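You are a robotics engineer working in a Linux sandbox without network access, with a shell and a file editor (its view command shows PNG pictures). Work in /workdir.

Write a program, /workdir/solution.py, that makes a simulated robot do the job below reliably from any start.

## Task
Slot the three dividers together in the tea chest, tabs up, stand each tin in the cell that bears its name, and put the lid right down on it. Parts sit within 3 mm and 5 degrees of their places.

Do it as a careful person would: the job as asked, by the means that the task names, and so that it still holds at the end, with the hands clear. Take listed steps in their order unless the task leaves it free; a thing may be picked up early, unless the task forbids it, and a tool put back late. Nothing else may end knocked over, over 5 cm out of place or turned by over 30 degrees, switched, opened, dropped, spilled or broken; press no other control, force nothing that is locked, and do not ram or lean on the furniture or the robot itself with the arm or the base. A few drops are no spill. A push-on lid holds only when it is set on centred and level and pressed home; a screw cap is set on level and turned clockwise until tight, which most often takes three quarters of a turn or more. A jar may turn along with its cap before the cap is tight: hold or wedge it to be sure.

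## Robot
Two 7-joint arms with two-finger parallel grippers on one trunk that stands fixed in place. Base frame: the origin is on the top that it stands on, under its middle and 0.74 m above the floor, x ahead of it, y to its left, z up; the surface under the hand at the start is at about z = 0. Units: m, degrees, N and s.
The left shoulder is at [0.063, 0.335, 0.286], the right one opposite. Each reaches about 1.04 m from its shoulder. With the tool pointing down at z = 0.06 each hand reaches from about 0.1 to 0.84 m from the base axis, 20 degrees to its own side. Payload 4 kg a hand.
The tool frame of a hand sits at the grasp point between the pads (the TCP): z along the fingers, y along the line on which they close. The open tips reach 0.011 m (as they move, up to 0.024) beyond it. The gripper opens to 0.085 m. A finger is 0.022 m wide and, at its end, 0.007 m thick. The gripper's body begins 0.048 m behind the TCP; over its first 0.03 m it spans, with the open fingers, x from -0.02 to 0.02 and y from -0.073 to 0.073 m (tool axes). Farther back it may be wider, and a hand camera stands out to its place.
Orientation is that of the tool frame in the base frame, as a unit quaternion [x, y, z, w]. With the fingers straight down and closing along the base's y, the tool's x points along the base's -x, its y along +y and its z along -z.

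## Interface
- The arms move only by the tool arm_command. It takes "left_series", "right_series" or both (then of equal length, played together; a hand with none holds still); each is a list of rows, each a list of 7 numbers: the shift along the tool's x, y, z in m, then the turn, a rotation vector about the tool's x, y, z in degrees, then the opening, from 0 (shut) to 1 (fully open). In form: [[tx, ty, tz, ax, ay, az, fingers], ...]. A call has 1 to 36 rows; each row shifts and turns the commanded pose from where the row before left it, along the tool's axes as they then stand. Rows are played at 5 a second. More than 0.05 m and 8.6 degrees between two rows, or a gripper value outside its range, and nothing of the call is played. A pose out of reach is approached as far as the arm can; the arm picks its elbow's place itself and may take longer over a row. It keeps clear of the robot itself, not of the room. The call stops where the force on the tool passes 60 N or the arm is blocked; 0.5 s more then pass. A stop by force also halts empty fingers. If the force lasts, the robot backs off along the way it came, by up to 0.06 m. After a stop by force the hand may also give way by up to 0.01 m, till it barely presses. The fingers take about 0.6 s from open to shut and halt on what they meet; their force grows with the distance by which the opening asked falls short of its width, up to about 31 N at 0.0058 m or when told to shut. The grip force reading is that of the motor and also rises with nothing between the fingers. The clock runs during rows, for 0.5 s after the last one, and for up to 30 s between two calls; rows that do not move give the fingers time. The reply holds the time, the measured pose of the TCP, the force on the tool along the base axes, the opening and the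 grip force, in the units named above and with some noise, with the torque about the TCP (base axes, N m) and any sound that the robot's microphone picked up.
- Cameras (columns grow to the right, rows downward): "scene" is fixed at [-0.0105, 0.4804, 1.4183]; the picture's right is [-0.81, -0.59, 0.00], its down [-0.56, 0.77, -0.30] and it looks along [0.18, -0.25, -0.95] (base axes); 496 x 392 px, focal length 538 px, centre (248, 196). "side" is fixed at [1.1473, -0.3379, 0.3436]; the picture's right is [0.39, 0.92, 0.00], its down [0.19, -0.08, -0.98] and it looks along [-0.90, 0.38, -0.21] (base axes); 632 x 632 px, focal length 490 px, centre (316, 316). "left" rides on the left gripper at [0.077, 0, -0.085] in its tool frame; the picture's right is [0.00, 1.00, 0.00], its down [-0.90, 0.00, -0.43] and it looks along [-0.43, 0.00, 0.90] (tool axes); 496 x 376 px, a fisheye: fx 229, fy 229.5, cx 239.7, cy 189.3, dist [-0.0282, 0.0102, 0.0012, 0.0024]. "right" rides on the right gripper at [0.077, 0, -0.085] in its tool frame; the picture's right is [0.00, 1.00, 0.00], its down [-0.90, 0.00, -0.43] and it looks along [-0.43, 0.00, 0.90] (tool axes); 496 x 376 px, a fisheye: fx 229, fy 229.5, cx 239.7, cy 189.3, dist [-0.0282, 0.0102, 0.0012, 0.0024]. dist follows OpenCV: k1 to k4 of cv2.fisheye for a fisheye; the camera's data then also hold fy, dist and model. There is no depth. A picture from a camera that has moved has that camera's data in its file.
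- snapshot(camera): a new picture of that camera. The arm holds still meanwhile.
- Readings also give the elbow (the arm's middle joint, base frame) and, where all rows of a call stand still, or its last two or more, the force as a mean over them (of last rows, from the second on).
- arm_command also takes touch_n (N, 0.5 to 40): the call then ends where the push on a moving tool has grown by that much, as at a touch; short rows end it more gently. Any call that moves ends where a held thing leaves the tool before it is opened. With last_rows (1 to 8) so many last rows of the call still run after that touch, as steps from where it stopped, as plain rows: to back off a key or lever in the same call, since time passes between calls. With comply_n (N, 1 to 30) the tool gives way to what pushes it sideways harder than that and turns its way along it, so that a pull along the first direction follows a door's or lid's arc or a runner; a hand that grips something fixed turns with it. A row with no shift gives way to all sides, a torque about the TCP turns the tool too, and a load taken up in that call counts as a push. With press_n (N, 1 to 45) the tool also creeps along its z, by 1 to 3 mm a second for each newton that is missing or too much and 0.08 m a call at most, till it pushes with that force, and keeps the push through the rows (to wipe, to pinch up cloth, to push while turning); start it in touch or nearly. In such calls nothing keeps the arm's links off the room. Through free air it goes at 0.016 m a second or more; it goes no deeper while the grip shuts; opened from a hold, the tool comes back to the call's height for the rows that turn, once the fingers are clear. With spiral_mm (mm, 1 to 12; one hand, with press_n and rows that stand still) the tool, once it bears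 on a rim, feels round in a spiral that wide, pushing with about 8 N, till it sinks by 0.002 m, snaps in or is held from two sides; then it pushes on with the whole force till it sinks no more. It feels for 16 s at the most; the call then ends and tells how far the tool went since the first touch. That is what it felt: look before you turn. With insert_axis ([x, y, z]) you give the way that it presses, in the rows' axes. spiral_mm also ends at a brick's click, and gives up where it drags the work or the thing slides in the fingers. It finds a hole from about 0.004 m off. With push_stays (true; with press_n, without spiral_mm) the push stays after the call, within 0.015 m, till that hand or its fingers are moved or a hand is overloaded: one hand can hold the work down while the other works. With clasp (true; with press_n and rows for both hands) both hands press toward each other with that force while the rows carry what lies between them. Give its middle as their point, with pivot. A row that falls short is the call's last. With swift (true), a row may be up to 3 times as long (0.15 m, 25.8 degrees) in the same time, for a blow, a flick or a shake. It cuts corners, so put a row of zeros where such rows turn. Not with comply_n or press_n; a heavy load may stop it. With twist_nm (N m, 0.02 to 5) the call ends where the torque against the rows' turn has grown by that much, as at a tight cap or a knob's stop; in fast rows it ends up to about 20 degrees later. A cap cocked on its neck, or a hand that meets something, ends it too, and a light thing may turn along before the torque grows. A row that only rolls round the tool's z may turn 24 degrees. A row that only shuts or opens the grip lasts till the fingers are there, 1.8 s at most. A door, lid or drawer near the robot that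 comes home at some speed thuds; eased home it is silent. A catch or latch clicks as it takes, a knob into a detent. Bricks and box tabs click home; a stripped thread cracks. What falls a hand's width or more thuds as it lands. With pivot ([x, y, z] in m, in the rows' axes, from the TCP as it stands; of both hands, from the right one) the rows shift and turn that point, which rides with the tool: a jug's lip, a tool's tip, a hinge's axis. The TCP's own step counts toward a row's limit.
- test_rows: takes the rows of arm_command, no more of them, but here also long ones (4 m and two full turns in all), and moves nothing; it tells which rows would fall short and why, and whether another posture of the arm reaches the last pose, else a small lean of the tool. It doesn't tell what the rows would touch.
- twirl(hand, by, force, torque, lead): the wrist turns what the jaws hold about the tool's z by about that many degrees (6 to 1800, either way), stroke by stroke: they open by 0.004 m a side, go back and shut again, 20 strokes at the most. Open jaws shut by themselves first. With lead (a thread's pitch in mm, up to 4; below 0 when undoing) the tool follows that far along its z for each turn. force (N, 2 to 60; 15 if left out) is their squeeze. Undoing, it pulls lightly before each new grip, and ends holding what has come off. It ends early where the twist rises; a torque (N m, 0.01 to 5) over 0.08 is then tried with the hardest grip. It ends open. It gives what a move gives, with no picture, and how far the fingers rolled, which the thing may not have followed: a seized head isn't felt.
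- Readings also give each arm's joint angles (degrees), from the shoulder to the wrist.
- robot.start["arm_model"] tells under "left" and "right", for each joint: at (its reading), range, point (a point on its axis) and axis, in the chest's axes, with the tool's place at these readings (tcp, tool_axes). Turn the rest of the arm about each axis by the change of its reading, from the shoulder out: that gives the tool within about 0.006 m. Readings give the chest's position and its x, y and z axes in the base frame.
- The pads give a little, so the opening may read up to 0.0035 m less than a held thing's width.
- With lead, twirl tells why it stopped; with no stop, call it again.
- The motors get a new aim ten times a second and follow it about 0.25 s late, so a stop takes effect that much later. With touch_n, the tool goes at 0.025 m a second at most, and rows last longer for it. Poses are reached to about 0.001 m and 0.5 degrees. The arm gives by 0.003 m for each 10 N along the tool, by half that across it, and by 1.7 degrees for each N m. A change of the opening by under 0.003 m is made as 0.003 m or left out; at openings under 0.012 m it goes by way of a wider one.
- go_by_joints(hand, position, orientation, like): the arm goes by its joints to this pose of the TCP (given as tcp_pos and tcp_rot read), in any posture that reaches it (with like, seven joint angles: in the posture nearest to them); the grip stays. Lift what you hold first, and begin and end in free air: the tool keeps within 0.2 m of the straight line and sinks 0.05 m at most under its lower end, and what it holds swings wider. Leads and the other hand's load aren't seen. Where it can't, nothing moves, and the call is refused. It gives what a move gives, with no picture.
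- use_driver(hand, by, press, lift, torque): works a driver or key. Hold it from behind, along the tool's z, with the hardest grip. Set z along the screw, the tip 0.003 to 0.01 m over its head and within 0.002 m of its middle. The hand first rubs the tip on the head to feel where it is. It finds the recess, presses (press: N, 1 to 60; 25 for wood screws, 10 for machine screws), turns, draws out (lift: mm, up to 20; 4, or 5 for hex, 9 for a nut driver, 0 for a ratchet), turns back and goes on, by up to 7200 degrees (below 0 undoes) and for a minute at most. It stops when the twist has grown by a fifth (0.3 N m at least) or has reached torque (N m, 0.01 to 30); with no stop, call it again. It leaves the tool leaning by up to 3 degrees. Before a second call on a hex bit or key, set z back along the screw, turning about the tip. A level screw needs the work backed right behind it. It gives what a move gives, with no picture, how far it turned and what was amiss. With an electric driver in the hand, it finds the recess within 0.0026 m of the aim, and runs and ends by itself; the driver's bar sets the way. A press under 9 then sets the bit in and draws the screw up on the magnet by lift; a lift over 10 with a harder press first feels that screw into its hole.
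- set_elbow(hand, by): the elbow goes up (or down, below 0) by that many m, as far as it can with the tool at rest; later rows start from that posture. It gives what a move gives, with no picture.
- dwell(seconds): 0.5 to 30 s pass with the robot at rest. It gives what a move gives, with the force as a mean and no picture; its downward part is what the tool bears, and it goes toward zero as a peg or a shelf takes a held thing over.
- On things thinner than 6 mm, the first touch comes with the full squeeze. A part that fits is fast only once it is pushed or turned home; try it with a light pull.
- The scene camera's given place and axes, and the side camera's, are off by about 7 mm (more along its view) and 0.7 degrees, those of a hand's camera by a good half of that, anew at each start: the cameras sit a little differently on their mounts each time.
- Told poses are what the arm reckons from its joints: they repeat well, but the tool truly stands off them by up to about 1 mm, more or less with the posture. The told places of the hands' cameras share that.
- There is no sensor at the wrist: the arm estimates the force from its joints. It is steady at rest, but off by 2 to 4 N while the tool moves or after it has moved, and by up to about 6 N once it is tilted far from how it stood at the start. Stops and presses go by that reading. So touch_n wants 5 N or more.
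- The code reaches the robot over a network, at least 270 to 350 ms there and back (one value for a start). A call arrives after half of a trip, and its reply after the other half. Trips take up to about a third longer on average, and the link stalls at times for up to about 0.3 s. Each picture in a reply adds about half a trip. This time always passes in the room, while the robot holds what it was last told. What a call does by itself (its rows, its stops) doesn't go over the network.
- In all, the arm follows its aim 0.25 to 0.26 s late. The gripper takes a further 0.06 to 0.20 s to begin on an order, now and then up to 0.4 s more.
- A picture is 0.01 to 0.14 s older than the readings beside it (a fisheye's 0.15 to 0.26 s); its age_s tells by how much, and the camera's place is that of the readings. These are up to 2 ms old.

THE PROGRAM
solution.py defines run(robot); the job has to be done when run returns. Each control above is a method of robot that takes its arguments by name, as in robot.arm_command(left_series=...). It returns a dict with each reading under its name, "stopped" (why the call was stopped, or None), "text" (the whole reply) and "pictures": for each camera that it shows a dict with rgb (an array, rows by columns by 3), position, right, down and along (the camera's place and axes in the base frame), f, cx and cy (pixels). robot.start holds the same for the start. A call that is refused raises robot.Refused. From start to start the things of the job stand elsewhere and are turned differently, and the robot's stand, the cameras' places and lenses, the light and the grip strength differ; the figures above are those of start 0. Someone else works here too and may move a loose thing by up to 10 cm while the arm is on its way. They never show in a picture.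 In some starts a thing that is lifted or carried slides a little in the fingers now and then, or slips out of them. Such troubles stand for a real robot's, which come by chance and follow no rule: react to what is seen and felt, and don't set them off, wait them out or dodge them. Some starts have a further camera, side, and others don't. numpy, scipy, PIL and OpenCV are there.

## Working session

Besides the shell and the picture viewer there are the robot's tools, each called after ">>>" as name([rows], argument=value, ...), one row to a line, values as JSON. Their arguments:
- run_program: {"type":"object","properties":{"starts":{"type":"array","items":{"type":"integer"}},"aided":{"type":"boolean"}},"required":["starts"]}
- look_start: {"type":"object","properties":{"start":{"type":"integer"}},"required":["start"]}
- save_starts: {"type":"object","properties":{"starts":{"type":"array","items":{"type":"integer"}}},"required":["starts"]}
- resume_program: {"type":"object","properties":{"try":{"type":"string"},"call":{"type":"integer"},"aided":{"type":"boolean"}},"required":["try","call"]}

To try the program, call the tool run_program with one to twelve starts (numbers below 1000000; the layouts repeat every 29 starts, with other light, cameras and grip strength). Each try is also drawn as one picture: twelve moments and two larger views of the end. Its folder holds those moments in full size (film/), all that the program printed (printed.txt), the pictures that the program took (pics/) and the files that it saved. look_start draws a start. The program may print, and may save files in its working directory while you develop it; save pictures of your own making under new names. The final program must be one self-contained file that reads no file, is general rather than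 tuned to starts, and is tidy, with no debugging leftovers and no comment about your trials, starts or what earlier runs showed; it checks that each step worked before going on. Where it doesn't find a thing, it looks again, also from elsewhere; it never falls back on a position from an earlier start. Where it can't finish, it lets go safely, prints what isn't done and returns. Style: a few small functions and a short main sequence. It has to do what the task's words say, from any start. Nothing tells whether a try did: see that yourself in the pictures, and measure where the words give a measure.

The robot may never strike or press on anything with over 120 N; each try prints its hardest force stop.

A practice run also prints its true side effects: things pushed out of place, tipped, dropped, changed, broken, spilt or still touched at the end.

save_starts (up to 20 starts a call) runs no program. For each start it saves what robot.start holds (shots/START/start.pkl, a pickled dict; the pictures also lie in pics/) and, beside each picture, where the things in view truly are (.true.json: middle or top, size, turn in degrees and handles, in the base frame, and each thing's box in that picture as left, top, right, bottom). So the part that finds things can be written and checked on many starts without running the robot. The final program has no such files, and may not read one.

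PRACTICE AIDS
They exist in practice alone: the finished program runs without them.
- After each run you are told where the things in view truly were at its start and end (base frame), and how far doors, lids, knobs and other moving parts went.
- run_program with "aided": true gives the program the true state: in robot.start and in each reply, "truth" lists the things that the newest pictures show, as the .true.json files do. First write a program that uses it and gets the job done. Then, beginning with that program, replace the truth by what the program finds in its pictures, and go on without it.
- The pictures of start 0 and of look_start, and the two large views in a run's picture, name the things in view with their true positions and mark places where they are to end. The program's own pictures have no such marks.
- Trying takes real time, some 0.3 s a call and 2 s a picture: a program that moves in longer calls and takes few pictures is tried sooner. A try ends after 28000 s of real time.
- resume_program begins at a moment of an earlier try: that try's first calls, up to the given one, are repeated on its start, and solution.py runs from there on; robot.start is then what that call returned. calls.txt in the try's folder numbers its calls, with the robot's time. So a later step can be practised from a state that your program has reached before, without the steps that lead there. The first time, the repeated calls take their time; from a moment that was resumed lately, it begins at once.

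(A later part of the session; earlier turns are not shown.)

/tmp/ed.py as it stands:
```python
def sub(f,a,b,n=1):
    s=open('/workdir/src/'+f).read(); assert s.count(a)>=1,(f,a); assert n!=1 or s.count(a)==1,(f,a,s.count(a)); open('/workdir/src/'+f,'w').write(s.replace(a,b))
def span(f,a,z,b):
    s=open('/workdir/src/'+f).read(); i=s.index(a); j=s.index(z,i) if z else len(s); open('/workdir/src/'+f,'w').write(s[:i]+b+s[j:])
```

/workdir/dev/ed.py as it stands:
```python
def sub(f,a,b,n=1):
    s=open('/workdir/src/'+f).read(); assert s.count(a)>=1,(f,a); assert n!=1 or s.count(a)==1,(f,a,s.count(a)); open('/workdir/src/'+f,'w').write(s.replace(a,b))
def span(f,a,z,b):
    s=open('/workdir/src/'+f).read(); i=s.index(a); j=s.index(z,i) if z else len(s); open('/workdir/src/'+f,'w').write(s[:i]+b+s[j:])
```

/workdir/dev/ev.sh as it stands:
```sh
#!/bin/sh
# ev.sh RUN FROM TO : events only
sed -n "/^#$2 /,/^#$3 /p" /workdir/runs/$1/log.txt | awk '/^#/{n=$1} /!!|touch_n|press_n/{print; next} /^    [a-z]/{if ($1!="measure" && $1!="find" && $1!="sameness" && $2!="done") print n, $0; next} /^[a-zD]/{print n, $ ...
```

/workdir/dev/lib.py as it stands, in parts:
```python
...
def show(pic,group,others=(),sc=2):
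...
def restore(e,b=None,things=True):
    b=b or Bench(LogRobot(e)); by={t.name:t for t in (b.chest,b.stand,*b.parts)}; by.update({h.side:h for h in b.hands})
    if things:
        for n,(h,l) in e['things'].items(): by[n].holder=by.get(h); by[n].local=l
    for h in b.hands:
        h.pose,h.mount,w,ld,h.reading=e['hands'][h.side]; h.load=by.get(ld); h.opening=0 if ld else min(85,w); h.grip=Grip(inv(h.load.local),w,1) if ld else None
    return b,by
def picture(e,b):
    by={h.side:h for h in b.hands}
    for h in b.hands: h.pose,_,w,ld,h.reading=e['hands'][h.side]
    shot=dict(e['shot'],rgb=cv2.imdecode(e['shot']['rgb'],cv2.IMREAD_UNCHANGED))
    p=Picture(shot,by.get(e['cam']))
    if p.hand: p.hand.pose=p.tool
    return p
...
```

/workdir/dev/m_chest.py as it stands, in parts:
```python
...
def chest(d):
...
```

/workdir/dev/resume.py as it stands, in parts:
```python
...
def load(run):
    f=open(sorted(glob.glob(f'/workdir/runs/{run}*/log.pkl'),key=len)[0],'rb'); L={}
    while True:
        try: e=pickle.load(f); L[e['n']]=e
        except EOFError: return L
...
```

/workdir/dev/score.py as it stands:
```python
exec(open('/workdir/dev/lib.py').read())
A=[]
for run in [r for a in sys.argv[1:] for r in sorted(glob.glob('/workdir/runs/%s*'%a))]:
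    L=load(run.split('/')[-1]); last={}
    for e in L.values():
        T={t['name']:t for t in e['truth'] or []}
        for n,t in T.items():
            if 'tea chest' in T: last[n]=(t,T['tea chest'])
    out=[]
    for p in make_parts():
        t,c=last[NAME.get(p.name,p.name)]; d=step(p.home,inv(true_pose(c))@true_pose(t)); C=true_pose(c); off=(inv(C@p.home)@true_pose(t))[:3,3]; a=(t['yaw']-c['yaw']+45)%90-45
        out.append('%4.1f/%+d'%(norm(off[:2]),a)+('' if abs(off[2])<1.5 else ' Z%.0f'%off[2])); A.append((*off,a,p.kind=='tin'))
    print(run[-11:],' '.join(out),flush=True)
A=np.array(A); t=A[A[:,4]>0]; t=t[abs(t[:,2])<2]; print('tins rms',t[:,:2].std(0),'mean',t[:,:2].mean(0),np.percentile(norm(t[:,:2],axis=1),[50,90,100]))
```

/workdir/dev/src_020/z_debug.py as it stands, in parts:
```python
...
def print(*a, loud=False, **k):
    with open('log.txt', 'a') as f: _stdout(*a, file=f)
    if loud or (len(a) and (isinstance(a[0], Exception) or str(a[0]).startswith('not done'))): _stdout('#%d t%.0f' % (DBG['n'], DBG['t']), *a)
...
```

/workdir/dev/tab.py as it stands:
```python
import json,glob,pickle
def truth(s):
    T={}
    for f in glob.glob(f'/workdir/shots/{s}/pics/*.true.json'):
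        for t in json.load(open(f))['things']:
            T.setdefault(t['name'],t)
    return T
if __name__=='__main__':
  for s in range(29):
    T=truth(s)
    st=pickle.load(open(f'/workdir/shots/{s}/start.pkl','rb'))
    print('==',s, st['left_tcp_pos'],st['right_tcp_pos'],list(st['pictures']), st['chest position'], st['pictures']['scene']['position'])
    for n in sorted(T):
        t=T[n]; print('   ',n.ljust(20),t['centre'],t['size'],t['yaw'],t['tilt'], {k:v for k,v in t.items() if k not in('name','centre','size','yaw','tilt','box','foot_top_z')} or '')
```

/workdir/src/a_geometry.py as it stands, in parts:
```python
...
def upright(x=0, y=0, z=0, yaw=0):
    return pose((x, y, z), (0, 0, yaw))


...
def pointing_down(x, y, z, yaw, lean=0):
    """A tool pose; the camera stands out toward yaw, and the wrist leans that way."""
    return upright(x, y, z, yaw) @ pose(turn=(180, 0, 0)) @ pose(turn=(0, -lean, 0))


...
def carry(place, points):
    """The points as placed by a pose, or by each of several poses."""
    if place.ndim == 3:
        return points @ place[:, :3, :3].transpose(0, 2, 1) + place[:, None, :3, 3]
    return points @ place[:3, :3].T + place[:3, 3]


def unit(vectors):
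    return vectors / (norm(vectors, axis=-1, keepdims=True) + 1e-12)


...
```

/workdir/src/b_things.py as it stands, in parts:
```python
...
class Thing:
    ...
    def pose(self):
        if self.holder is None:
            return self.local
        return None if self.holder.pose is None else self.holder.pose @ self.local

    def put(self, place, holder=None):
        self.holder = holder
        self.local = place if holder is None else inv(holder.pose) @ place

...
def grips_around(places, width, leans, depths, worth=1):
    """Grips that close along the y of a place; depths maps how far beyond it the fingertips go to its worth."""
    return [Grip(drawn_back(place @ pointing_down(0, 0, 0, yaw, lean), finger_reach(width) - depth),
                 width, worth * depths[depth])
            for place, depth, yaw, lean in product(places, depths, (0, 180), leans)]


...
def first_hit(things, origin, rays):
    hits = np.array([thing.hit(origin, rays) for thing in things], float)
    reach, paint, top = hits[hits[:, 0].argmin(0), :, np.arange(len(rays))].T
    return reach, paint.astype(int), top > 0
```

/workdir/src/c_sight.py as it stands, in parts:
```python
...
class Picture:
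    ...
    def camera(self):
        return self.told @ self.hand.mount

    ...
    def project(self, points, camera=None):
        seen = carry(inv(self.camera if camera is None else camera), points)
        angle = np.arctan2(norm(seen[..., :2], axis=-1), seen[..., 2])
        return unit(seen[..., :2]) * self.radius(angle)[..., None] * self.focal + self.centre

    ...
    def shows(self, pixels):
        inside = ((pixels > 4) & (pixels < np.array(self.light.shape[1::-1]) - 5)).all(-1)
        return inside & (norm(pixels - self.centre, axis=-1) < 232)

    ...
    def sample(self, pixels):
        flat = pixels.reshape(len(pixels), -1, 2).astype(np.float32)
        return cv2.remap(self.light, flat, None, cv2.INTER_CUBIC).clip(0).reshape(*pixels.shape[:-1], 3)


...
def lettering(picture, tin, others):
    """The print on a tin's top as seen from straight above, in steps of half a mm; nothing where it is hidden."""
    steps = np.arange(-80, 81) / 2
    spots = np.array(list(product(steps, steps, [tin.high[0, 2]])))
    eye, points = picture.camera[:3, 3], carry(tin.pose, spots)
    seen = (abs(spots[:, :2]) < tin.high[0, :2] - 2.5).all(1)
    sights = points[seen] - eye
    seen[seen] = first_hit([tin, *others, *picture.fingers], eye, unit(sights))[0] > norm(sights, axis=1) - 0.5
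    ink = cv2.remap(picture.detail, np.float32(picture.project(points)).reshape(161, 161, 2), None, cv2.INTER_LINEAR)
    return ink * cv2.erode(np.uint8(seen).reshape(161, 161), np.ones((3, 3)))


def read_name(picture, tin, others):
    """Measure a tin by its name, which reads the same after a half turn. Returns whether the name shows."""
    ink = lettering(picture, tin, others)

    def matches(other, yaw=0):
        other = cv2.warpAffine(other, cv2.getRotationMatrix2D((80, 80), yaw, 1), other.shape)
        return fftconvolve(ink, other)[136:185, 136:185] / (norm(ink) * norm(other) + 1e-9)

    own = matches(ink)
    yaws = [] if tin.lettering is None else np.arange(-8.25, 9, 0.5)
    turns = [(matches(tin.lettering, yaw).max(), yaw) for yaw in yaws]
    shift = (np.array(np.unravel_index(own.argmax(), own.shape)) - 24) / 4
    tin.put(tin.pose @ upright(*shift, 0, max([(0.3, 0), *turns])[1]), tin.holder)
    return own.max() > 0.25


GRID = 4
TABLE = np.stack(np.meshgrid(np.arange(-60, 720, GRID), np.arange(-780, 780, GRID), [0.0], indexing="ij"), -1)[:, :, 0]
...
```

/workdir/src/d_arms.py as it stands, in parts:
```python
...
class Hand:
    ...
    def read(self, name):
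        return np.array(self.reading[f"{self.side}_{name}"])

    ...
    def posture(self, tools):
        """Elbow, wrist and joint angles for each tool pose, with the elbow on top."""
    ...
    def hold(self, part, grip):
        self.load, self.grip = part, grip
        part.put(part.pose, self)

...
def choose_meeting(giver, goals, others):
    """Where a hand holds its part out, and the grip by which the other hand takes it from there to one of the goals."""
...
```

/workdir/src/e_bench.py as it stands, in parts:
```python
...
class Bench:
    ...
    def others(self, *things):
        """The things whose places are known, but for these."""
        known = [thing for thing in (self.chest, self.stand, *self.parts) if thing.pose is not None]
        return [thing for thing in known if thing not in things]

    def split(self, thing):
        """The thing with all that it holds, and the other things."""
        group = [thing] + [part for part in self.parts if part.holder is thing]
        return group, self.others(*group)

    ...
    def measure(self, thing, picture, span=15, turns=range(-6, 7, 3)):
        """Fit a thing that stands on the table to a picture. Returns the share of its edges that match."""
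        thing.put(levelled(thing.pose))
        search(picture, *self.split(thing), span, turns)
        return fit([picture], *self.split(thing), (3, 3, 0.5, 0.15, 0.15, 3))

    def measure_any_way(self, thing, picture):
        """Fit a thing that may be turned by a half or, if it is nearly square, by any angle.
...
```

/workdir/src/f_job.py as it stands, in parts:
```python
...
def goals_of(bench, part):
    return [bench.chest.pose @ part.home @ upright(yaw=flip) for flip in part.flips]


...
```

```bash
cd /workdir; export OMP_NUM_THREADS=1 OPENBLAS_NUM_THREADS=1; python dev/score.py 021; sh dev/ev.sh 021_start100 136 290 | grep -v "touch_n': 8}  *$" | head -90
```

```text
21_start100  1.4/+0  1.0/+0  0.4/-1  0.5/-1  1.8/+0  1.5/+0  1.2/+0  0.9/+0  1.0/-1  1.0/+0
21_start101  1.1/-1  0.0/-1  0.8/+0  1.8/+0  2.3/+0  1.2/-1  1.3/+0  1.5/+0  0.6/+0  1.0/-1
021_start90  0.4/+0  1.0/+0  1.4/+0  0.2/+0  2.5/+0  0.3/+0  0.5/+0  0.8/+0  1.4/+1  1.0/+0
021_start91  1.4/+0  0.0/+0  0.4/+0  0.5/+0  1.7/-1  0.6/+0  1.7/-1  0.5/+0  1.2/+0  1.4/+0
021_start92  1.1/+0  0.0/+1  0.5/+0  1.3/+1  0.2/+0  1.2/+0  1.2/-1  1.0/+0  0.9/+0  1.0/+0
021_start93  0.5/+0  1.0/+0  0.6/-1  1.0/+0  0.5/-1  0.7/-1  1.0/-1  0.5/-1  1.5/+0  0.0/+0
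021_start94  0.7/+0  0.0/+0  1.5/+0  1.3/+0  0.9/+0  1.2/+0  0.5/+0  0.5/-2  1.3/+1  1.0/+0
021_start95  1.0/+0  0.0/+0  0.3/+0  1.0/-1  1.1/+0  0.9/+0  1.1/+0  1.3/+0  1.7/+0  1.4/+0
021_start96  0.3/+0  0.0/+0  0.8/+0  1.3/+0  1.3/-1  0.3/+0  3.5/+0  1.3/+0  1.2/+0  1.0/+0
021_start97  1.1/+0  1.0/+0  0.9/+0  2.0/-1  0.5/+0  1.6/+0  1.0/-2  1.0/-1  0.7/-1  1.0/+0
021_start98  1.0/+0  0.0/+0  0.5/+0  0.7/+0  0.6/+0  0.9/+0  0.3/-1  0.7/+0  0.4/+0  0.0/+0
021_start99  1.2/+0  1.0/+0  0.6/+1  0.9/+0  2.0/+0  0.7/+1  0.6/+1  0.7/+0  0.7/+0  1.4/+1
tins rms [0.81 0.89] mean [ 0.03 -0.09] [1.   1.72 3.54]
#137 choose_grip mint tin right 16 [604.0 70.6 73.1 -115.8 -0.0 -10.0 0.] 
#139 measure_any_way mint tin 0.9 [218.8 280.4 -0.9 0.0 -0.0 149.3] true [219. 281.] z0 yaw -31.0 tilt 0 
#143 fit mint tin 0.9 [218.4 280.8 -0.9 0.0 -0.0 149.7] true [219. 281.] z0 yaw -31.0 tilt 0 
#144 t489 R arm 7 [221.8 279.6 118.9] w0.0 !! row 7 : the held thing left the tool; 
#144 the mint tin slipped out of the fingers
#155 locate mint tin [2.1 0.9] centre [260.9 254.8 17.] up [0.8 -0.5 -0.] x [0. 0. -1.] true [260. 256.] z0 yaw 150.0 tilt 90 
#156 choose_grip mint tin right 50 [620.6 72.0 31.7 -101.7 0. 0. 0.] 
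#161 fit mint tin 0.7 [233.5 271.6 17. 23.7 87.7 -23.7] true [261. 257.] z0 yaw 98.0 tilt 90 
#162 there is no room for the hands
#164 t589 R arm 17 [200.2 121.4 33.4] w49.9 {'touch_n': 6} !! row 14 : TOUCH; 
#191 locate mint tin [2.0 0.9] centre [211.0 119.8 17.] up [1. -0.0 -0.] x [-0. -0. 1.] true [210. 121.] z0 yaw 180.0 tilt 90 
#192 choose_grip mint tin right 50 [471.3 72.7 31.7 106.8 0. 0. 0.] 
#197 fit mint tin 0.8 [180.4 121.5 17. 127.0 -0.5 127.0] true [211. 122.] z0 yaw -90.0 tilt 90 
#198 choose_meeting [394.6 21.4 230. -95.4 18.4 -23.6 -3.9] [406.5 -24.3 246.4 142.0 8.4 -29.4 -2.2] 
#203 measure_load mint tin 0.8 in hand [-0.8 -0.3 -0.4 -0.5 0.4 -0.6] true [479. -22.] z185 yaw 70.0 tilt 68 
#203 fit mint tin 1.0 [491.2 -49.8 207.2 -29.0 -66.9 -75.9] true [479. -22.] z185 yaw 70.0 tilt 68 
#215 measure_load mint tin 0.8 in hand [1.5 -0.3 0.5 -0.6 -2.5 -0.5] true [297. -45.] z89 yaw 7.0 tilt 2 
#216 t789 L arm 26 [289.4 -50.1 89.1] w16.1 {'touch_n': 6} 
#217 t792 L arm 19 [291.2 -52.1 85.] w16.1 {'touch_n': 6} !! row 13 : TOUCH; 
#217 is_seated mint tin True [-0.7 0.9 0.7 -0.0 0.2 0.1] true [299. -47.] z10 yaw 7.0 tilt 0 
#220 read_name mint tin True [0.7 -1.4] 0.9 true [1.5 -1.1] 0.0 
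#223 choose_grip assam tin left 16 [419.7 -7.0 71.5 -72.9 -0.0 0. -0.] 
#225 measure_any_way assam tin 0.9 [477.2 278.0 -0.6 0.0 -0.0 -4.7] true [476. 278.] z0 yaw 175.0 tilt 0 
#230 the assam tin was missed by the fingers
#238 locate assam tin [1.8 0.8] centre [568.7 306.2 31.] up [-0. 0. 1.] x [-1. 0.0 -0.] true [567. 307.] z0 yaw 177.0 tilt 0 
#241 choose_grip assam tin left 16 [509.4 -2.6 72. -120.1 0. 0. -0.] 
#246 fit assam tin 0.6 [570.6 305.4 -0. -0. 0. 177.0] true [569. 306.] z0 yaw 177.0 tilt 0 
#248 t902 L arm 36 [523.3 158.6 173.2] w0.0 !! row 17 : the held thing left the tool; 
#248 the assam tin slipped out of the fingers
#257 locate assam tin [1.8 0.9] centre [537.6 178.7 31.] up [-0. -0. 1.] x [-0.6 -0.7 0.] true [537. 179.] z0 yaw -130.0 tilt 0 
#259 choose_grip assam tin left 16 [501.1 -17.5 72. 127.6 0. 0. 0.] 
#264 fit assam tin 0.7 [537.8 178.2 -0. -0. 0. -130.0] true [537. 179.] z0 yaw -130.0 tilt 0 
#266 t961 L arm 36 [536.7 178.4 117.3] w0.0 !! row 1 : the held thing left the tool; 
#266 the assam tin slipped out of the fingers
#274 locate assam tin [1.7 0.9] centre [537.3 178.4 31.] up [-0. -0. 1.] x [-0.6 -0.7 0.] true [536. 179.] z0 yaw -130.0 tilt 0 
#276 choose_grip assam tin left 16 [500.9 -17.6 72. -112.0 0. 0. -0.] 
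#281 fit assam tin 0.7 [537.6 178.2 -0. -0. -0. -129.3] true [537. 179.] z0 yaw -130.0 tilt 0 
#286 measure_load assam tin 0.6 in hand [-0.2 0.3 1.3 -0.2 -0.5 -0.4] true [356. -40.] z91 yaw 7.0 tilt 0 
#287 t1051 L arm 27 [355.6 -38.6 87.2] w16.1 {'touch_n': 6} 
#288 t1055 L arm 19 [356.9 -40.3 81.7] w16.1 {'touch_n': 6} !! row 15 : TOUCH; 
#288 is_seated assam tin True [0.0 -1.3 0.6 -0.3 0.0 0.1] true [356. -41.] z10 yaw 7.0 tilt 0 
```

```bash
cd /workdir; export OMP_NUM_THREADS=1 OPENBLAS_NUM_THREADS=1; grep -n "read_name mint\|is_seated mint" runs/021_start96/log.txt; grep -h "measure chest" runs/021_start96/log.txt | cut -c1-110 | tail -22; cat > dev/t_rn.py <<'EOF'
import re,sys,glob,numpy as np
np.set_printoptions(precision=2,suppress=True)
A=[];N=[]
for run in [r for a in sys.argv[1:] for r in sorted(glob.glob('/workdir/runs/%s*'%a))]:
    for m in re.finditer(r'read_name (.*) tin True \[(.*?)\] (\S+) true \[(.*?)\] (\S+)',open(run+'/log.txt').read()):
        e=np.array(m[2].split(),float); t=np.array(m[4].split(),float); A.append([*e,*t,float(m[3]),float(m[5])]); N.append((run[-8:],m[1]))
A=np.array(A); d=A[:,2:4]-A[:,:2]; n=np.linalg.norm(d,axis=1)
print(len(A),'err rms',d.std(0),'mean',d.mean(0),np.percentile(n,[50,90,99]),'yaw',(A[:,5]-A[:,4]).std())
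for i in np.argsort(-n)[:10]: print(N[i],A[i])
for k in sorted({x[1] for x in N}):
    s=np.array([x[1]==k for x in N]); print(k,d[s].mean(0),d[s].std(0),A[s,:2].mean(0),A[s,:2].std(0))
print('slope',np.polyfit(A[:,:2].ravel(),A[:,2:4].ravel(),1))
EOF
python dev/t_rn.py 017 018 019 020 021
```

```text
280:    is_seated mint tin True [ 0.01 -0.35  1.14 -0.01 -0.06  0.19] true [323.  11.] z10 yaw 29.0 tilt 2 (0.0s)
286:    read_name mint tin True [ 0.01 -0.35] -0.6 true [ 2.04 -2.89] 0.0 (0.2s)
    measure chest 0.97 [ 269.04  -57.41   -0.08   -0.14   -0.11 -150.79] true [270. -56.] z0 yaw -151.0 tilt 0
    measure chest 0.98 [ 269.46  -57.12    0.11    0.11   -0.1  -150.74] true [270. -56.] z0 yaw -151.0 tilt 0
    measure chest 0.96 [ 269.14  -57.01   -0.02   -0.     -0.16 -150.73] true [270. -56.] z0 yaw -151.0 tilt 0
    measure chest 0.92 [ 269.29  -57.81   -0.13   -0.16    0.25 -150.81] true [270. -56.] z0 yaw -151.0 tilt 0
    measure chest 0.85 [ 268.5   -55.19   -0.6    -0.09   -0.68 -151.35] true [270. -56.] z0 yaw -151.0 tilt 0
    measure chest 0.89 [ 269.43  -57.73   -0.19   -0.1     0.24 -150.83] true [270. -56.] z0 yaw -151.0 tilt 0
    measure chest 0.96 [ 268.69  -56.15   -0.18    0.11   -0.01 -151.36] true [270. -56.] z0 yaw -151.0 tilt 0
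    measure chest 0.93 [ 269.55  -58.02    0.39   -0.23   -0.21 -150.91] true [270. -56.] z0 yaw -151.0 tilt 0
    measure chest 0.94 [ 268.52  -56.27   -0.29    0.06   -0.04 -151.33] true [270. -56.] z0 yaw -151.0 tilt 0
    measure chest 0.87 [ 269.25  -57.13   -0.13    0.16   -0.01 -150.77] true [270. -56.] z0 yaw -151.0 tilt 0
    measure chest 0.82 [ 269.61  -57.15   -0.25   -0.09   -0.19 -150.7 ] true [270. -56.] z0 yaw -151.0 tilt 0
    measure chest 0.86 [ 269.38  -56.88   -0.32   -0.08   -0.16 -150.69] true [270. -56.] z0 yaw -151.0 tilt 0
    measure chest 0.89 [ 268.37  -56.3     0.01    0.03   -0.07 -151.31] true [270. -56.] z0 yaw -151.0 tilt 0
    measure chest 0.82 [ 271.85  -55.68   -0.81    0.03   -0.01 -150.66] true [270. -56.] z0 yaw -151.0 tilt 0
    measure chest 0.89 [ 268.06  -56.53    0.17   -0.03   -0.08 -151.31] true [270. -56.] z0 yaw -151.0 tilt 0
    measure chest 0.83 [ 268.85  -56.52   -0.04    0.06   -0.04 -151.31] true [270. -56.] z0 yaw -151.0 tilt 0
    measure chest 0.87 [ 271.2   -57.95   -1.04    0.15   -0.11 -150.7 ] true [270. -56.] z0 yaw -151.0 tilt 0
    measure chest 0.82 [ 268.62  -56.63   -0.04    0.09   -0.1  -151.29] true [270. -56.] z0 yaw -151.0 tilt 0
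    measure chest 0.78 [ 268.61  -57.12    0.08   -0.05   -0.12 -151.25] true [270. -56.] z0 yaw -151.0 tilt 0
    measure chest 0.74 [ 268.56  -56.96    0.34   -0.19   -0.16 -151.28] true [270. -56.] z0 yaw -151.0 tilt 0
    measure chest 0.74 [ 268.55  -57.12    0.4    -0.21   -0.15 -151.29] true [270. -56.] z0 yaw -151.0 tilt 0
    measure chest 0.81 [ 270.06  -57.93    0.05   -0.21   -0.16 -150.77] true [270. -56.] z0 yaw -151.0 tilt 0
300 err rms [0.61 0.62] mean [-0.07 -0.05] [0.73 1.25 1.9 ] yaw 0.5951903523710339
('_start96', 'mint') [ 0.01 -0.35  2.04 -2.89 -0.6   0.  ]
('_start85', 'rooibos') [ 0.45  0.16 -1.85  1.17  0.1   1.  ]
('start101', 'mint') [-0.27  2.3  -1.27  4.02  0.7   0.  ]
('_start85', 'mint') [ 0.33 -0.85 -1.32  0.1   1.1   1.  ]
('_start79', 'mint') [ 0.52 -0.41  2.39 -0.66 -0.1   0.  ]
('_start84', 'mint') [-0.73  0.12 -1.84  1.52  0.7   0.  ]
('start101', 'mint') [ 0.45 -0.23 -0.65  1.09 -0.5   0.  ]
('_start85', 'lemon') [ 0.79 -0.49 -0.2  -1.84 -0.6   0.  ]
('_start72', 'earl grey') [ 0.29 -1.81 -0.74 -3.12  0.4   0.  ]
('_start99', 'lemon') [-0.67  2.03 -0.49  0.38 -1.2  -1.  ]
assam [-0.08 -0.07] [0.52 0.51] [ 0.03 -0.01] [0.75 0.87]
breakfast [-0.05 -0.22] [0.64 0.48] [0.17 0.25] [0.81 1.05]
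earl grey [-0.13 -0.16] [0.5  0.59] [ 0.06 -0.09] [1.03 0.92]
lemon [0.03 0.04] [0.54 0.65] [ 0.23 -0.  ] [0.93 0.71]
mint [-0.2   0.23] [0.74 0.78] [ 0.12 -0.1 ] [0.98 0.83]
rooibos [ 0.01 -0.09] [0.63 0.55] [ 0.21 -0.16] [1.17 0.93]
slope [ 1.01 -0.06]
```

```bash
cd /workdir; export OMP_NUM_THREADS=1 OPENBLAS_NUM_THREADS=1; sed -n 272,290p runs/021_start96/log.txt | cut -c1-170; cat > /tmp/t.py <<'EOF'
exec(open('/workdir/dev/lib.py').read())
import re
run='021_start96'; L=load(run); txt=open('/workdir/runs/'+run+'/log.txt').read()
n=int(re.findall(r'#(\d+) snap \w+\n    measure chest.*\n    read_name mint',txt)[0]); e=L[n]; b,by=restore(e); pic=picture(e,b); t=by['mint tin']
b.measure(b.chest,pic); ink=lettering(pic,t,b.others(t)); own=fftconvolve(ink,ink)[136:185,136:185]/norm(ink)**2
print(own.max(),np.unravel_index(own.argmax(),own.shape)); 
im=show(pic,[t],b.others(t),sc=6); c=(pic.project(carry(t.pose,np.array([[0,0,46.]])))[0]*6).astype(int); im=im[max(0,c[1]-322):,max(0,c[0]-322):][:644,:644]
g=lambda a:cv2.cvtColor(cv2.resize(np.uint8((a*127+128).clip(0,255)),(644,644),interpolation=cv2.INTER_NEAREST),cv2.COLOR_GRAY2BGR)
cv2.imwrite('/workdir/pics/m.png',np.hstack([cv2.resize(im,(644,644)),g(ink),g(own*1.5)]))
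EOF
python /tmp/t.py
```

```text
    measure chest 0.89 [ 268.37  -56.3     0.01    0.03   -0.07 -151.31] true [270. -56.] z0 yaw -151.0 tilt 0 (0.8s)
    sameness 0.34 (0.2s)
#166 t537 L arm 12 [301.6 191.5 181.8] F [-1.5, 0.3, 1.2] w84.8 q [ -9  13  -9 128 -33  54  32]  
#167 snap left
    measure chest 0.82 [ 271.85  -55.68   -0.81    0.03   -0.01 -150.66] true [270. -56.] z0 yaw -151.0 tilt 0 (1.0s)
    measure_load mint tin 0.57 in hand [ 1.56  0.13  0.14  0.65 -1.97  0.32] true [323.  10.] z91 yaw 30.0 tilt 1 (0.5s)
#168 t545 R arm 27 [327.4   9.3  87.8] F [-1.4, -4.4, -0.1] w15.1 q [ 40  35 -15 106  11  42 -48] {'touch_n': 6} 
#169 t549 R arm 20 [325.3   9.5  83. ] F [1.2, -2.0, 0.1] w15.1 q [ 40  35 -15 106  11  42 -47] {'touch_n': 6} !! stopped in row 14 (right hand): the force on the tool ch
    is_seated mint tin True [ 0.01 -0.35  1.14 -0.01 -0.06  0.19] true [323.  11.] z10 yaw 29.0 tilt 2 (0.0s)
    set_in done (3.0s)
#170 t550 R arm 2 [325.3   9.6  82.9] F [1.1, -1.7, -0.6] w25.2 q [ 40  36 -15 106  11  42 -47]  
#171 t553 R arm 8 [325.7   9.4 137.7] F [1.1, -3.7, -1.5] w25.2 q [ 39  30 -17 102   8  50 -46]  
#172 snap right
    measure chest 0.89 [ 268.06  -56.53    0.17   -0.03   -0.08 -151.31] true [270. -56.] z0 yaw -151.0 tilt 0 (0.9s)
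    read_name mint tin True [ 0.01 -0.35] -0.6 true [ 2.04 -2.89] 0.0 (0.2s)
    leave done (1.1s)
    centre done (0.0s)
#173 t558 L arm 12 [400.2 500.8 270.8] F [-1.5, 1.0, 2.9] w84.8 q [-18  12  10 100  -2  69   4]  
#174 t562 R arm 19 [ 400.8 -500.1  269.6] F [2.6, -2.9, 1.6] w25.2 q [-22  12   5 100  -1  68   3]  
0.4708781 (np.int64(24), np.int64(24))
```

View /workdir/pics/m.png

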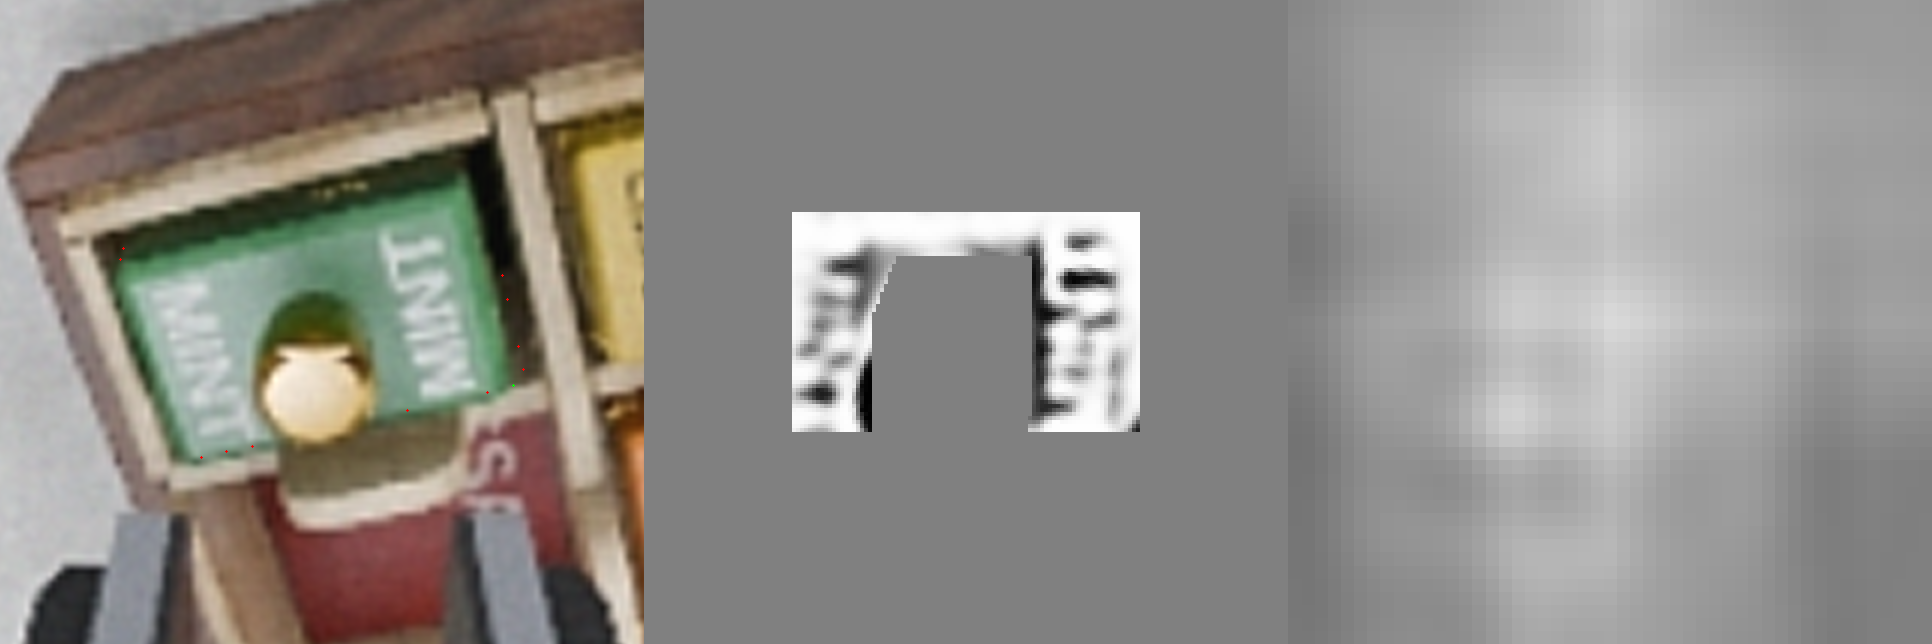

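```bash
cd /workdir; export OMP_NUM_THREADS=1 OPENBLAS_NUM_THREADS=1; ls dev; cat > dev/t_name.py <<'EOF'
exec(open('/workdir/dev/lib.py').read())
import re
old=lettering
def mk(s1,s2,k,margin=2.5):
  def lettering(picture, tin, others):
    steps = np.arange(-80, 81) / 2
    spots = np.array(list(product(steps, steps, [tin.high[0, 2]])))
    eye, points = picture.camera[:3, 3], carry(tin.pose, spots)
    seen = (abs(spots[:, :2]) < tin.high[0, :2] - margin).all(1)
    sights = points[seen] - eye
    seen[seen] = first_hit([tin, *others, *picture.fingers], eye, unit(sights))[0] > norm(sights, axis=1) - 0.5
    mask = np.float32(cv2.erode(np.uint8(seen).reshape(161, 161), np.ones((3, 3))))
    grey = np.log(picture.sample(picture.project(points).reshape(161, 161, 2)).mean(2) + 0.02)
    fine, broad = (cv2.GaussianBlur(grey * mask, None, s) / (cv2.GaussianBlur(mask, None, s) + 1e-6) for s in (s1, s2))
    return np.tanh((fine - broad) / k) * mask
  return lettering
V={'old':old,'1/4':mk(1,4,.08),'1.5/4':mk(1.5,4,.08),'1/6':mk(1,6,.15),'1/3':mk(1,3,.05),'1/4k':mk(1,4,.2)}
R={k:[] for k in V}; dice=np.random.default_rng(0); N=[]
for run in [r for a in sys.argv[2:] for r in sorted(glob.glob('/workdir/runs/%s*'%a))]:
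    L=load(run.split('/')[-1]); txt=open(run+'/log.txt').read()
    for n,name,tr,ty in re.findall(r'#(\d+) snap \w+\n    measure chest.*\n    read_name (.*) tin \w+ \[.*?\] \S+ true \[(.*?)\] (\S+)',txt):
        e=L[int(n)]; b,by=restore(e); pic=picture(e,b); t=by[name+' tin']; b.measure(b.chest,pic); first=t.local.copy(); true=np.array(tr.split(),float)
        for rep in range(2):
            start=first.copy()
            if rep: start=upright(*(t.home[:2,3]+true+dice.uniform(-3.5,3.5,2)))@upright(*-first[:2,3])@first
            N.append((run[-8:],n,name,rep))
            for k,f in V.items():
                t.local=start; ink=f(pic,t,b.others(t)); own=fftconvolve(ink,ink)[136:185,136:185]/(norm(ink)**2+1e-9)
                i=np.array(np.unravel_index(own.argmax(),own.shape)); far=norm(np.indices(own.shape).T.swapaxes(0,1)-i,axis=-1)>6
                est=(inv(t.home)@start@upright(*(i-24)/4))[:2,3]
                R[k].append((*(est-true),own.max(),own[far].max()))
pickle.dump((N,R),open(sys.argv[1],'wb'))
EOF
(python dev/t_name.py /tmp/n1.pkl 017 018 019 &  python dev/t_name.py /tmp/n2.pkl 020 021; wait); cat > dev/t_name2.py <<'EOF'
import pickle,numpy as np
np.set_printoptions(precision=2,suppress=True,linewidth=150)
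a,b=(pickle.load(open('/tmp/n%d.pkl'%i,'rb')) for i in (1,2)); N=a[0]+b[0]
for k in a[1]:
    A=np.array(a[1][k]+b[1][k]); e=np.linalg.norm(A[:,:2],axis=1); rep=np.array([n[3] for n in N])
    print(k,len(A),'err',np.percentile(e[rep==0],[50,90,99,100]),np.percentile(e[rep==1],[50,90,99,100]),'>2.5:',(e>2.5).sum(),'peak',np.percentile(A[:,2],[0,1,10,50]),'ratio',np.percentile(A[:,3]/A[:,2],[50,90,99]))
    print('    ',[(N[i],round(float(e[i]),1),round(float(A[i,2]),2)) for i in np.argsort(-e)[:3]])
EOF
python dev/t_name2.py
```

```text
after.py
base.py
build.sh
cal13.pkl
cells.py
crop.py
drop.py
drops.py
ed.py
env.py
ev.sh
geo.py
lay.png
lg.sh
lib.py
lint.py
m1.png
m2.png
m_all.py
m_chest.py
meas.py
mont.py
mot.py
mount13.pkl
o.png
o_left.png
o_right.png
plotlay.py
resume.py
score.py
score2.py
see.py
see_loc.py
src_011
src_015
src_020
t_cand.py
t_chest.py
t_col.py
t_conf.py
t_conf2.py
t_find.py
t_find2.py
t_fit.py
t_fit2.py
t_fit3.py
t_grip.py
t_hyp.py
t_loc.py
t_loc0.py
t_plan.py
t_read.py
t_rn.py
t_rough.py
t_sel.py
t_slide.py
t_stand.py
t_stand2.py
t_stand3.py
t_surv.py
t_top.py
t_track.py
tab.py
x_steps.py
x_tol.py
old 600 err [0.73 1.25 1.91 3.25] [0.74 1.63 5.36 6.57] >2.5: 21 peak [0.28 0.32 0.43 0.62] ratio [0.64 0.85 0.98]
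     [(('_start70', '127', 'lemon', 1), 6.6, 0.4), (('_start94', '110', 'lemon', 1), 6.0, 0.34), (('_start92', '104', 'lemon', 1), 5.5, 0.4)]
1/4 600 err [0.7  1.2  1.71 2.21] [0.73 1.23 4.93 5.82] >2.5: 11 peak [0.22 0.29 0.44 0.63] ratio [0.55 0.69 0.92]
     [(('_start94', '110', 'lemon', 1), 5.8, 0.29), (('_start72', '104', 'lemon', 1), 5.3, 0.39), (('_start87', '204', 'mint', 1), 5.0, 0.23)]
1.5/4 600 err [0.7  1.22 1.71 2.21] [0.73 1.28 4.61 5.82] >2.5: 12 peak [0.2  0.28 0.44 0.64] ratio [0.57 0.72 0.95]
     [(('_start94', '110', 'lemon', 1), 5.8, 0.31), (('_start72', '104', 'lemon', 1), 5.2, 0.43), (('_start70', '127', 'lemon', 1), 4.9, 0.49)]
1/6 600 err [0.7  1.22 1.71 2.21] [0.72 1.26 4.61 5.82] >2.5: 12 peak [0.23 0.29 0.44 0.65] ratio [0.6  0.75 0.95]
     [(('_start94', '110', 'lemon', 1), 5.8, 0.32), (('_start72', '104', 'lemon', 1), 5.3, 0.44), (('_start70', '127', 'lemon', 1), 4.9, 0.51)]
1/3 600 err [0.69 1.19 1.71 1.99] [0.72 1.24 5.03 7.18] >2.5: 11 peak [0.23 0.28 0.42 0.62] ratio [0.51 0.64 0.89]
     [(('_start86', '176', 'mint', 1), 7.2, 0.26), (('_start94', '110', 'lemon', 1), 6.0, 0.25), (('_start72', '104', 'lemon', 1), 5.4, 0.34)]
1/4k 600 err [0.7  1.21 1.71 2.21] [0.72 1.24 5.37 8.42] >2.5: 12 peak [0.17 0.25 0.43 0.66] ratio [0.55 0.67 0.94]
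     [(('_start76', '150', 'mint', 1), 8.4, 0.26), (('_start86', '176', 'mint', 1), 6.9, 0.28), (('_start94', '110', 'lemon', 1), 5.8, 0.25)]
```

```bash
cd /workdir; export OMP_NUM_THREADS=1 OPENBLAS_NUM_THREADS=1; python - <<'EOF'
s=open('dev/t_name.py').read()
s=s.replace("V={'old':old,'1/4':mk(1,4,.08),'1.5/4':mk(1.5,4,.08),'1/6':mk(1,6,.15),'1/3':mk(1,3,.05),'1/4k':mk(1,4,.2)}",
"f4=mk(1,4,.08); f3=mk(1,3,.05); Z=[(0,0)]; S5=Z+list(product((-2,2),repeat=2)); S9=list(product((-2.5,0,2.5),repeat=2))\nV={'4 S5':(f4,S5),'3 S5':(f3,S5),'3 S9':(f3,S9),'3 m1':(mk(1,3,.05,1),Z),'3 m1 S5':(mk(1,3,.05,1),S5)}")
i=s.index("            for k,f in V.items():"); j=s.index("pickle.dump")
s=s[:i]+'''            for k,(f,S) in V.items():
                out=[]
                for off in S:
                    t.local=start@upright(*off); ink=f(pic,t,b.others(t)); own=fftconvolve(ink,ink)[136:185,136:185]/(norm(ink)**2+1e-9)
                    i=np.array(np.unravel_index(own.argmax(),own.shape)); out.append((own.max(),(inv(t.home)@t.local@upright(*(i-24)/4))[:2,3]))
                pk,est=max(out,key=lambda o:o[0])
                R[k].append((*(est-true),pk,max([0]+[p for p,x in out if norm(x-est)>1.5])))
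'''+s[j:]
s=s.replace("        e=L[int(n)]","        if name not in('mint','lemon') and int(n)%4: continue\n        e=L[int(n)]")
open('dev/t_name3.py','w').write(s)
EOF
(python dev/t_name3.py /tmp/n1.pkl 017 018 019 &  python dev/t_name3.py /tmp/n2.pkl 020 021; wait); python dev/t_name2.py
```

```text
4 S5 302 err [0.7  1.3  1.78 1.91] [0.73 1.26 1.73 1.81] >2.5: 0 peak [0.45 0.49 0.6  0.72] ratio [0.   0.49 0.66]
     [(('_start99', '96', 'lemon', 0), 1.9, 0.78), (('start101', '173', 'mint', 1), 1.8, 0.61), (('_start84', '158', 'mint', 0), 1.8, 0.78)]
3 S5 302 err [0.7  1.23 1.77 1.79] [0.75 1.26 1.79 1.89] >2.5: 0 peak [0.43 0.49 0.58 0.7 ] ratio [0.   0.46 0.61]
     [(('_start84', '158', 'mint', 1), 1.9, 0.65), (('start101', '173', 'mint', 1), 1.8, 0.6), (('_start84', '158', 'mint', 0), 1.8, 0.77)]
3 S9 302 err [0.7  1.3  1.78 1.91] [0.75 1.21 1.71 1.81] >2.5: 0 peak [0.47 0.52 0.62 0.71] ratio [0.   0.47 0.62]
     [(('_start97', '104', 'lemon', 0), 1.9, 0.77), (('start101', '173', 'mint', 1), 1.8, 0.6), (('_start84', '158', 'mint', 0), 1.8, 0.77)]
3 m1 302 err [0.74 1.3  1.77 1.79] [0.79 1.34 3.17 4.01] >2.5: 5 peak [0.22 0.24 0.38 0.58] ratio [0. 0. 0.]
     [(('_start97', '104', 'lemon', 1), 4.0, 0.33), (('_start76', '116', 'rooibos', 1), 3.2, 0.31), (('_start71', '166', 'mint', 1), 3.1, 0.22)]
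3 m1 S5 302 err [0.72 1.32 1.78 1.99] [0.77 1.32 1.74 1.81] >2.5: 0 peak [0.36 0.39 0.53 0.66] ratio [0.   0.48 0.77]
     [(('start101', '173', 'mint', 0), 2.0, 0.61), (('start101', '173', 'mint', 1), 1.8, 0.63), (('_start84', '158', 'mint', 0), 1.8, 0.76)]
```

```bash
cd /workdir; export OMP_NUM_THREADS=1 OPENBLAS_NUM_THREADS=1; python - <<'EOF'
exec(open('/workdir/dev/ed.py').read())
C='c_sight.py'
span(C,'    ink = cv2.remap(picture.detail','GRID = 4','''    mask = cv2.erode(np.float32(seen).reshape(161, 161), np.ones((3, 3)))
    grey = np.log(picture.sample(picture.project(points).reshape(161, 161, 2)).mean(2) + 0.02) * mask
    fine, broad = (cv2.GaussianBlur(grey, None, blur) / (cv2.GaussianBlur(mask, None, blur) + 1e-6) for blur in (1, 3))
    return np.tanh((fine - broad) / 0.05) * mask


def agreement(ink, other, yaw=0):
    """How well one print agrees with another that is turned by a half and by yaw, for each shift up to 12 mm."""
    other = cv2.warpAffine(other, cv2.getRotationMatrix2D((80, 80), yaw, 1), other.shape)
    return fftconvolve(ink, other)[136:185, 136:185] / (norm(ink) * norm(other) + 1e-9)


def read_name(picture, tin, others):
    """Measure a tin by its name, which reads the same after a half turn. Returns whether the name shows."""
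    first, guesses = tin.pose, []
    for offset in (0, 0), *product((-2, 2), repeat=2):
        tin.put(first @ upright(*offset), tin.holder)
        ink = lettering(picture, tin, others)
        own = agreement(ink, ink)
        shift = (np.array(np.unravel_index(own.argmax(), own.shape)) - 24) / 4
        guesses.append((own.max(), ink, tin.pose @ upright(*shift)))
    clearness, ink, place = max(guesses, key=lambda guess: guess[0])
    yaws = [] if tin.lettering is None else np.arange(-8.25, 9, 0.5)
    _, yaw = max([(0.3, 0), *((agreement(ink, tin.lettering, yaw).max(), yaw) for yaw in yaws)])
    tin.put(place @ upright(yaw=yaw), tin.holder)
    return clearness > 0.25


''')
EOF
cat > dev/t_name4.py <<'EOF'
exec(open('/workdir/dev/lib.py').read())
import re,inspect
src=open('/workdir/src/c_sight.py').read(); src=src[src.index('def read_name'):src.index('GRID = 4')].replace('clearness > 0.25','clearness,_'); exec(src)
dice=np.random.default_rng(0); P=[];Q=[]
for run in [r for a in sys.argv[2:] for r in sorted(glob.glob('/workdir/runs/%s*'%a))]:
    L=load(run.split('/')[-1]); txt=open(run+'/log.txt').read(); ink={}
    for n,name in re.findall(r'#(\d+) snap \w+\n    measure\w* (\w+ ?\w*) tin ',txt):
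        e=L[int(n)]; b,by=restore(e); pic=picture(e,b); t=by[name+' tin']
        if t.holder is None and t.pose is not None and name not in ink and b.measure_any_way(t,pic)>.5: ink[name]=lettering(pic,t,b.others(t))
    for n,name,tr,ty in re.findall(r'#(\d+) snap \w+\n    measure chest.*\n    read_name (.*) tin \w+ \[.*?\] \S+ true \[(.*?)\] (\S+)',txt):
        e=L[int(n)]; b,by=restore(e); pic=picture(e,b); t=by[name+' tin']; b.measure(b.chest,pic); true=np.array(tr.split(),float); t.lettering=ink.get(name)
        t.local=t.local@upright(*dice.uniform(-1.5,1.5,2),0,dice.uniform(-4,4))
        c,y=read_name(pic,t,b.others(t)); a=(np.degrees(np.arctan2(t.local[1,0],t.local[0,0]))+45)%90-45
        P.append((*((inv(t.home)@t.local)[:2,3]-true),a-float(ty) if t.lettering is not None else np.nan,c,y))
    # the cell without its tin: pictures of the chest from above, before the tin is in
    for n,name in re.findall(r'#(\d+) snap \w+\n    measure chest.*\n    read_name (.*) tin ',txt):
        e=L[int(n)]; b,by=restore(e); pic=picture(e,b); b.measure(b.chest,pic); i=b.parts.index(by[name+' tin'])
        for t in b.parts[i+1:-1]:
            if norm((t.home-b.parts[i].home)[:2,3])<70:
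                t.put(b.chest.pose@t.home,b.chest); t.lettering=None; o=b.others(t); Q.append((read_name(pic,t,o)[0],(lettering(pic,t,o)!=0).sum()/4,t.name)); t.put(None)
pickle.dump((P,Q),open(sys.argv[1],'wb'))
EOF
(python dev/t_name4.py /tmp/n1.pkl 019 020 &  python dev/t_name4.py /tmp/n2.pkl 021; wait); python - <<'EOF'
import pickle,numpy as np
np.set_printoptions(precision=2,suppress=True,linewidth=150)
a,b=(pickle.load(open('/tmp/n%d.pkl'%i,'rb')) for i in (1,2)); P=np.array(a[0]+b[0]); Q=a[1]+b[1]
print(len(P),'err',np.percentile(np.linalg.norm(P[:,:2],axis=1),[50,90,99,100]),'yaw',np.nanpercentile(abs(P[:,2]),[50,90,99,100]),'peak',np.percentile(P[:,3],[0,1,10,50]),'yawpeak',np.percentile(P[:,4],[0,5,10,50]))
print(len(Q),'neg',np.percentile([q[0] for q in Q],[50,90,99,100]),sorted(Q)[::-1][:8])
EOF
```

```text
201 err [0.73 1.27 1.76 1.92] yaw [0.35 0.89 1.45 5.03] peak [0.47 0.51 0.61 0.69] yawpeak [0.3  0.5  0.58 0.72]
166 neg [0.18 0.28 0.37 0.38] [(np.float32(0.38291118), np.float64(2072.0), 'rooibos tin'), (np.float32(0.38155103), np.float64(529.75), 'mint tin'), (np.float32(0.36638686), np.float64(514.25), 'mint tin'), (np.float32(0.3294224), np.float64(2017.5), 'assam tin'), (np.float32(0.31565616), np.float64(2053.25), 'rooibos tin'), (np.float32(0.3117756), np.float64(1496.25), 'assam tin'), (np.float32(0.3085573), np.float64(2000.0), 'rooibos tin'), (np.float32(0.29891634), np.float64(592.75), 'mint tin')]
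```

```bash
cd /workdir; export OMP_NUM_THREADS=1 OPENBLAS_NUM_THREADS=1; python - <<'EOF'
exec(open('/workdir/dev/ed.py').read())
sub('c_sight.py','return clearness > 0.25','return clearness > 0.35')
EOF
cat > dev/t_meet.py <<'EOF'
exec(open('/workdir/dev/lib.py').read())
import re
run,n,name=sys.argv[1],int(sys.argv[2]),sys.argv[3]
L=load(run); e=L[n]; b,by=restore(e); pic=picture(e,b); p=by[name]
for side in 'right','left':
  h=by[side]; o=h.other; o.load=None; o.pose=o.rest; el=o.posture(o.rest[None])[0][0]; o.reading=dict(o.reading,**{o.side+'_elbow':el/1000})
  for yaw,width in (0,50),(90,p.high[0,0]*2):
    out=[]
    for lean in range(75,286,15):
        r=''
        for g in grips_around([upright(z=20,yaw=yaw)],width,[lean],{6:1,-8:.6})[::2]:
            h.pose=pointing_down(400,300*h.sign,130,0); p.put(h.pose@inv(g.tool)); h.hold(p,g); h.reading=dict(h.reading,**{side+'_width':width/1000})
            try: choose_meeting(h,goals_of(b,p),b.others(p)); r+='+'
            except Blocked: r+='X'
        out.append('%d%s'%(lean,r))
    print(side,width,*out,flush=True)
  h.load=None
EOF
(python dev/t_meet.py 021_start100 161 "mint tin" > /tmp/a.txt & python dev/t_meet.py 021_start100 246 "earl grey tin" >/tmp/b.txt; wait); cat /tmp/a.txt /tmp/b.txt
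```

```text
Still running in the background as job /tmp/bash_jobs.1000/97263e6b2bb9 (pid 8782).
```

```bash
cat /tmp/a.txt /tmp/b.txt
```

```text
right 50 75++ 90++ 105++ 120++ 135++ 150XX 165XX 180XX 195XX 210XX 225++ 240++ 255++ 270++ 285++
right 34.0 75++ 90++ 105++ 120++ 135XX 150XX 165XX 180XX 195XX 210XX 225XX 240++ 255++ 270++ 285++
left 50 75++ 90++ 105++ 120++ 135++ 150XX 165XX 180XX 195XX 210XX 225++ 240++ 255++ 270++ 285++
right 50 75++ 90++ 105++ 120++ 135++ 150XX 165XX 180XX 195XX 210XX 225++ 240++ 255++ 270++ 285++
right 76.0 75++ 90++ 105++ 120++ 135++ 150XX 165XX 180XX 195XX 210XX 225++ 240++ 255++ 270++ 285++
left 50 75++ 90++ 105++ 120++ 135++ 150XX 165XX 180XX 195XX 210XX 225++ 240++ 255++ 270++ 285++
```

```bash
cd /workdir; kill -- -$(cat /tmp/bash_jobs.1000/97263e6b2bb9/pid) 2>/dev/null; cat dev/drop.py; grep -h "choose_grip.* tin \(left\|right\) [357]" runs/*/log.txt | wc -l; grep -h "locate .* tin" runs/*/log.txt | grep -o "tilt [0-9]*" | sort | uniq -c | sort -k3 -n
```

```text
# ---- practice: let every part fall once on its way
DROP = dict(armed=False, done=[])
_follow, _set_in = Hand.follow, set_in
def follow(self, tools, **options):
    if DROP['armed'] and self.load and len(tools) > 8:
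        DROP['armed'] = False
        dice = DROP['dice']; k = int(dice.uniform(0.05, 1.1) * min(len(tools), 33)); tools = list(tools[:k + 1])
        tip = self.load.kind == 'tin' and dice.random() < TIPPED
        if tip:
            _follow(self, tools); centre = upright(*self.pose[:3, 3])
            best = max((centre @ upright(yaw=a) @ pose(turn=(0, 50, 0)) @ upright(yaw=-a) @ inv(centre) @ self.pose for a in dice.uniform(0, 360, 3)), key=lambda t: self.room(t[None])[0])
            self.move(best); tools = [self.pose]
        batch = [self.pose, *tools, tools[-1], tools[-1]]
        rows = [[*map(float, step(a, b) / (1000, 1000, 1000, 1, 1, 1)), 0] for a, b in zip(batch, batch[1:])]
        for row in rows[max(0, len(rows) - 5):]: row[6] = (self.grip.width + 14) / 85
        print('DROP', self.load.name, k, tip)
        self.reading = self.robot.arm_command(**{self.side + '_series': rows}); self.pose = self.told()
        _follow(self, [self.pose] * 3)
    return _follow(self, tools, **options)
Hand.follow = follow
def set_in(bench, hand):
    DROP.setdefault('dice', np.random.default_rng(int(abs(bench.chest.pose[0, 3]) * 1000)))
    if DROP['done'].count(hand.load.name) < 1 + (KINDS == 'divider') and hand.load.kind in KINDS:
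        DROP['done'].append(hand.load.name); hand.other.park(); DROP['armed'] = True
    _set_in(bench, hand)
_install = install
def install(bench, part):
    return (part.kind in KINDS or KINDS != 'divider') and _install(bench, part)
14
     76 tilt 0
      1 tilt 6
      1 tilt 33
      1 tilt 45
     43 tilt 90
      2 tilt 133
```

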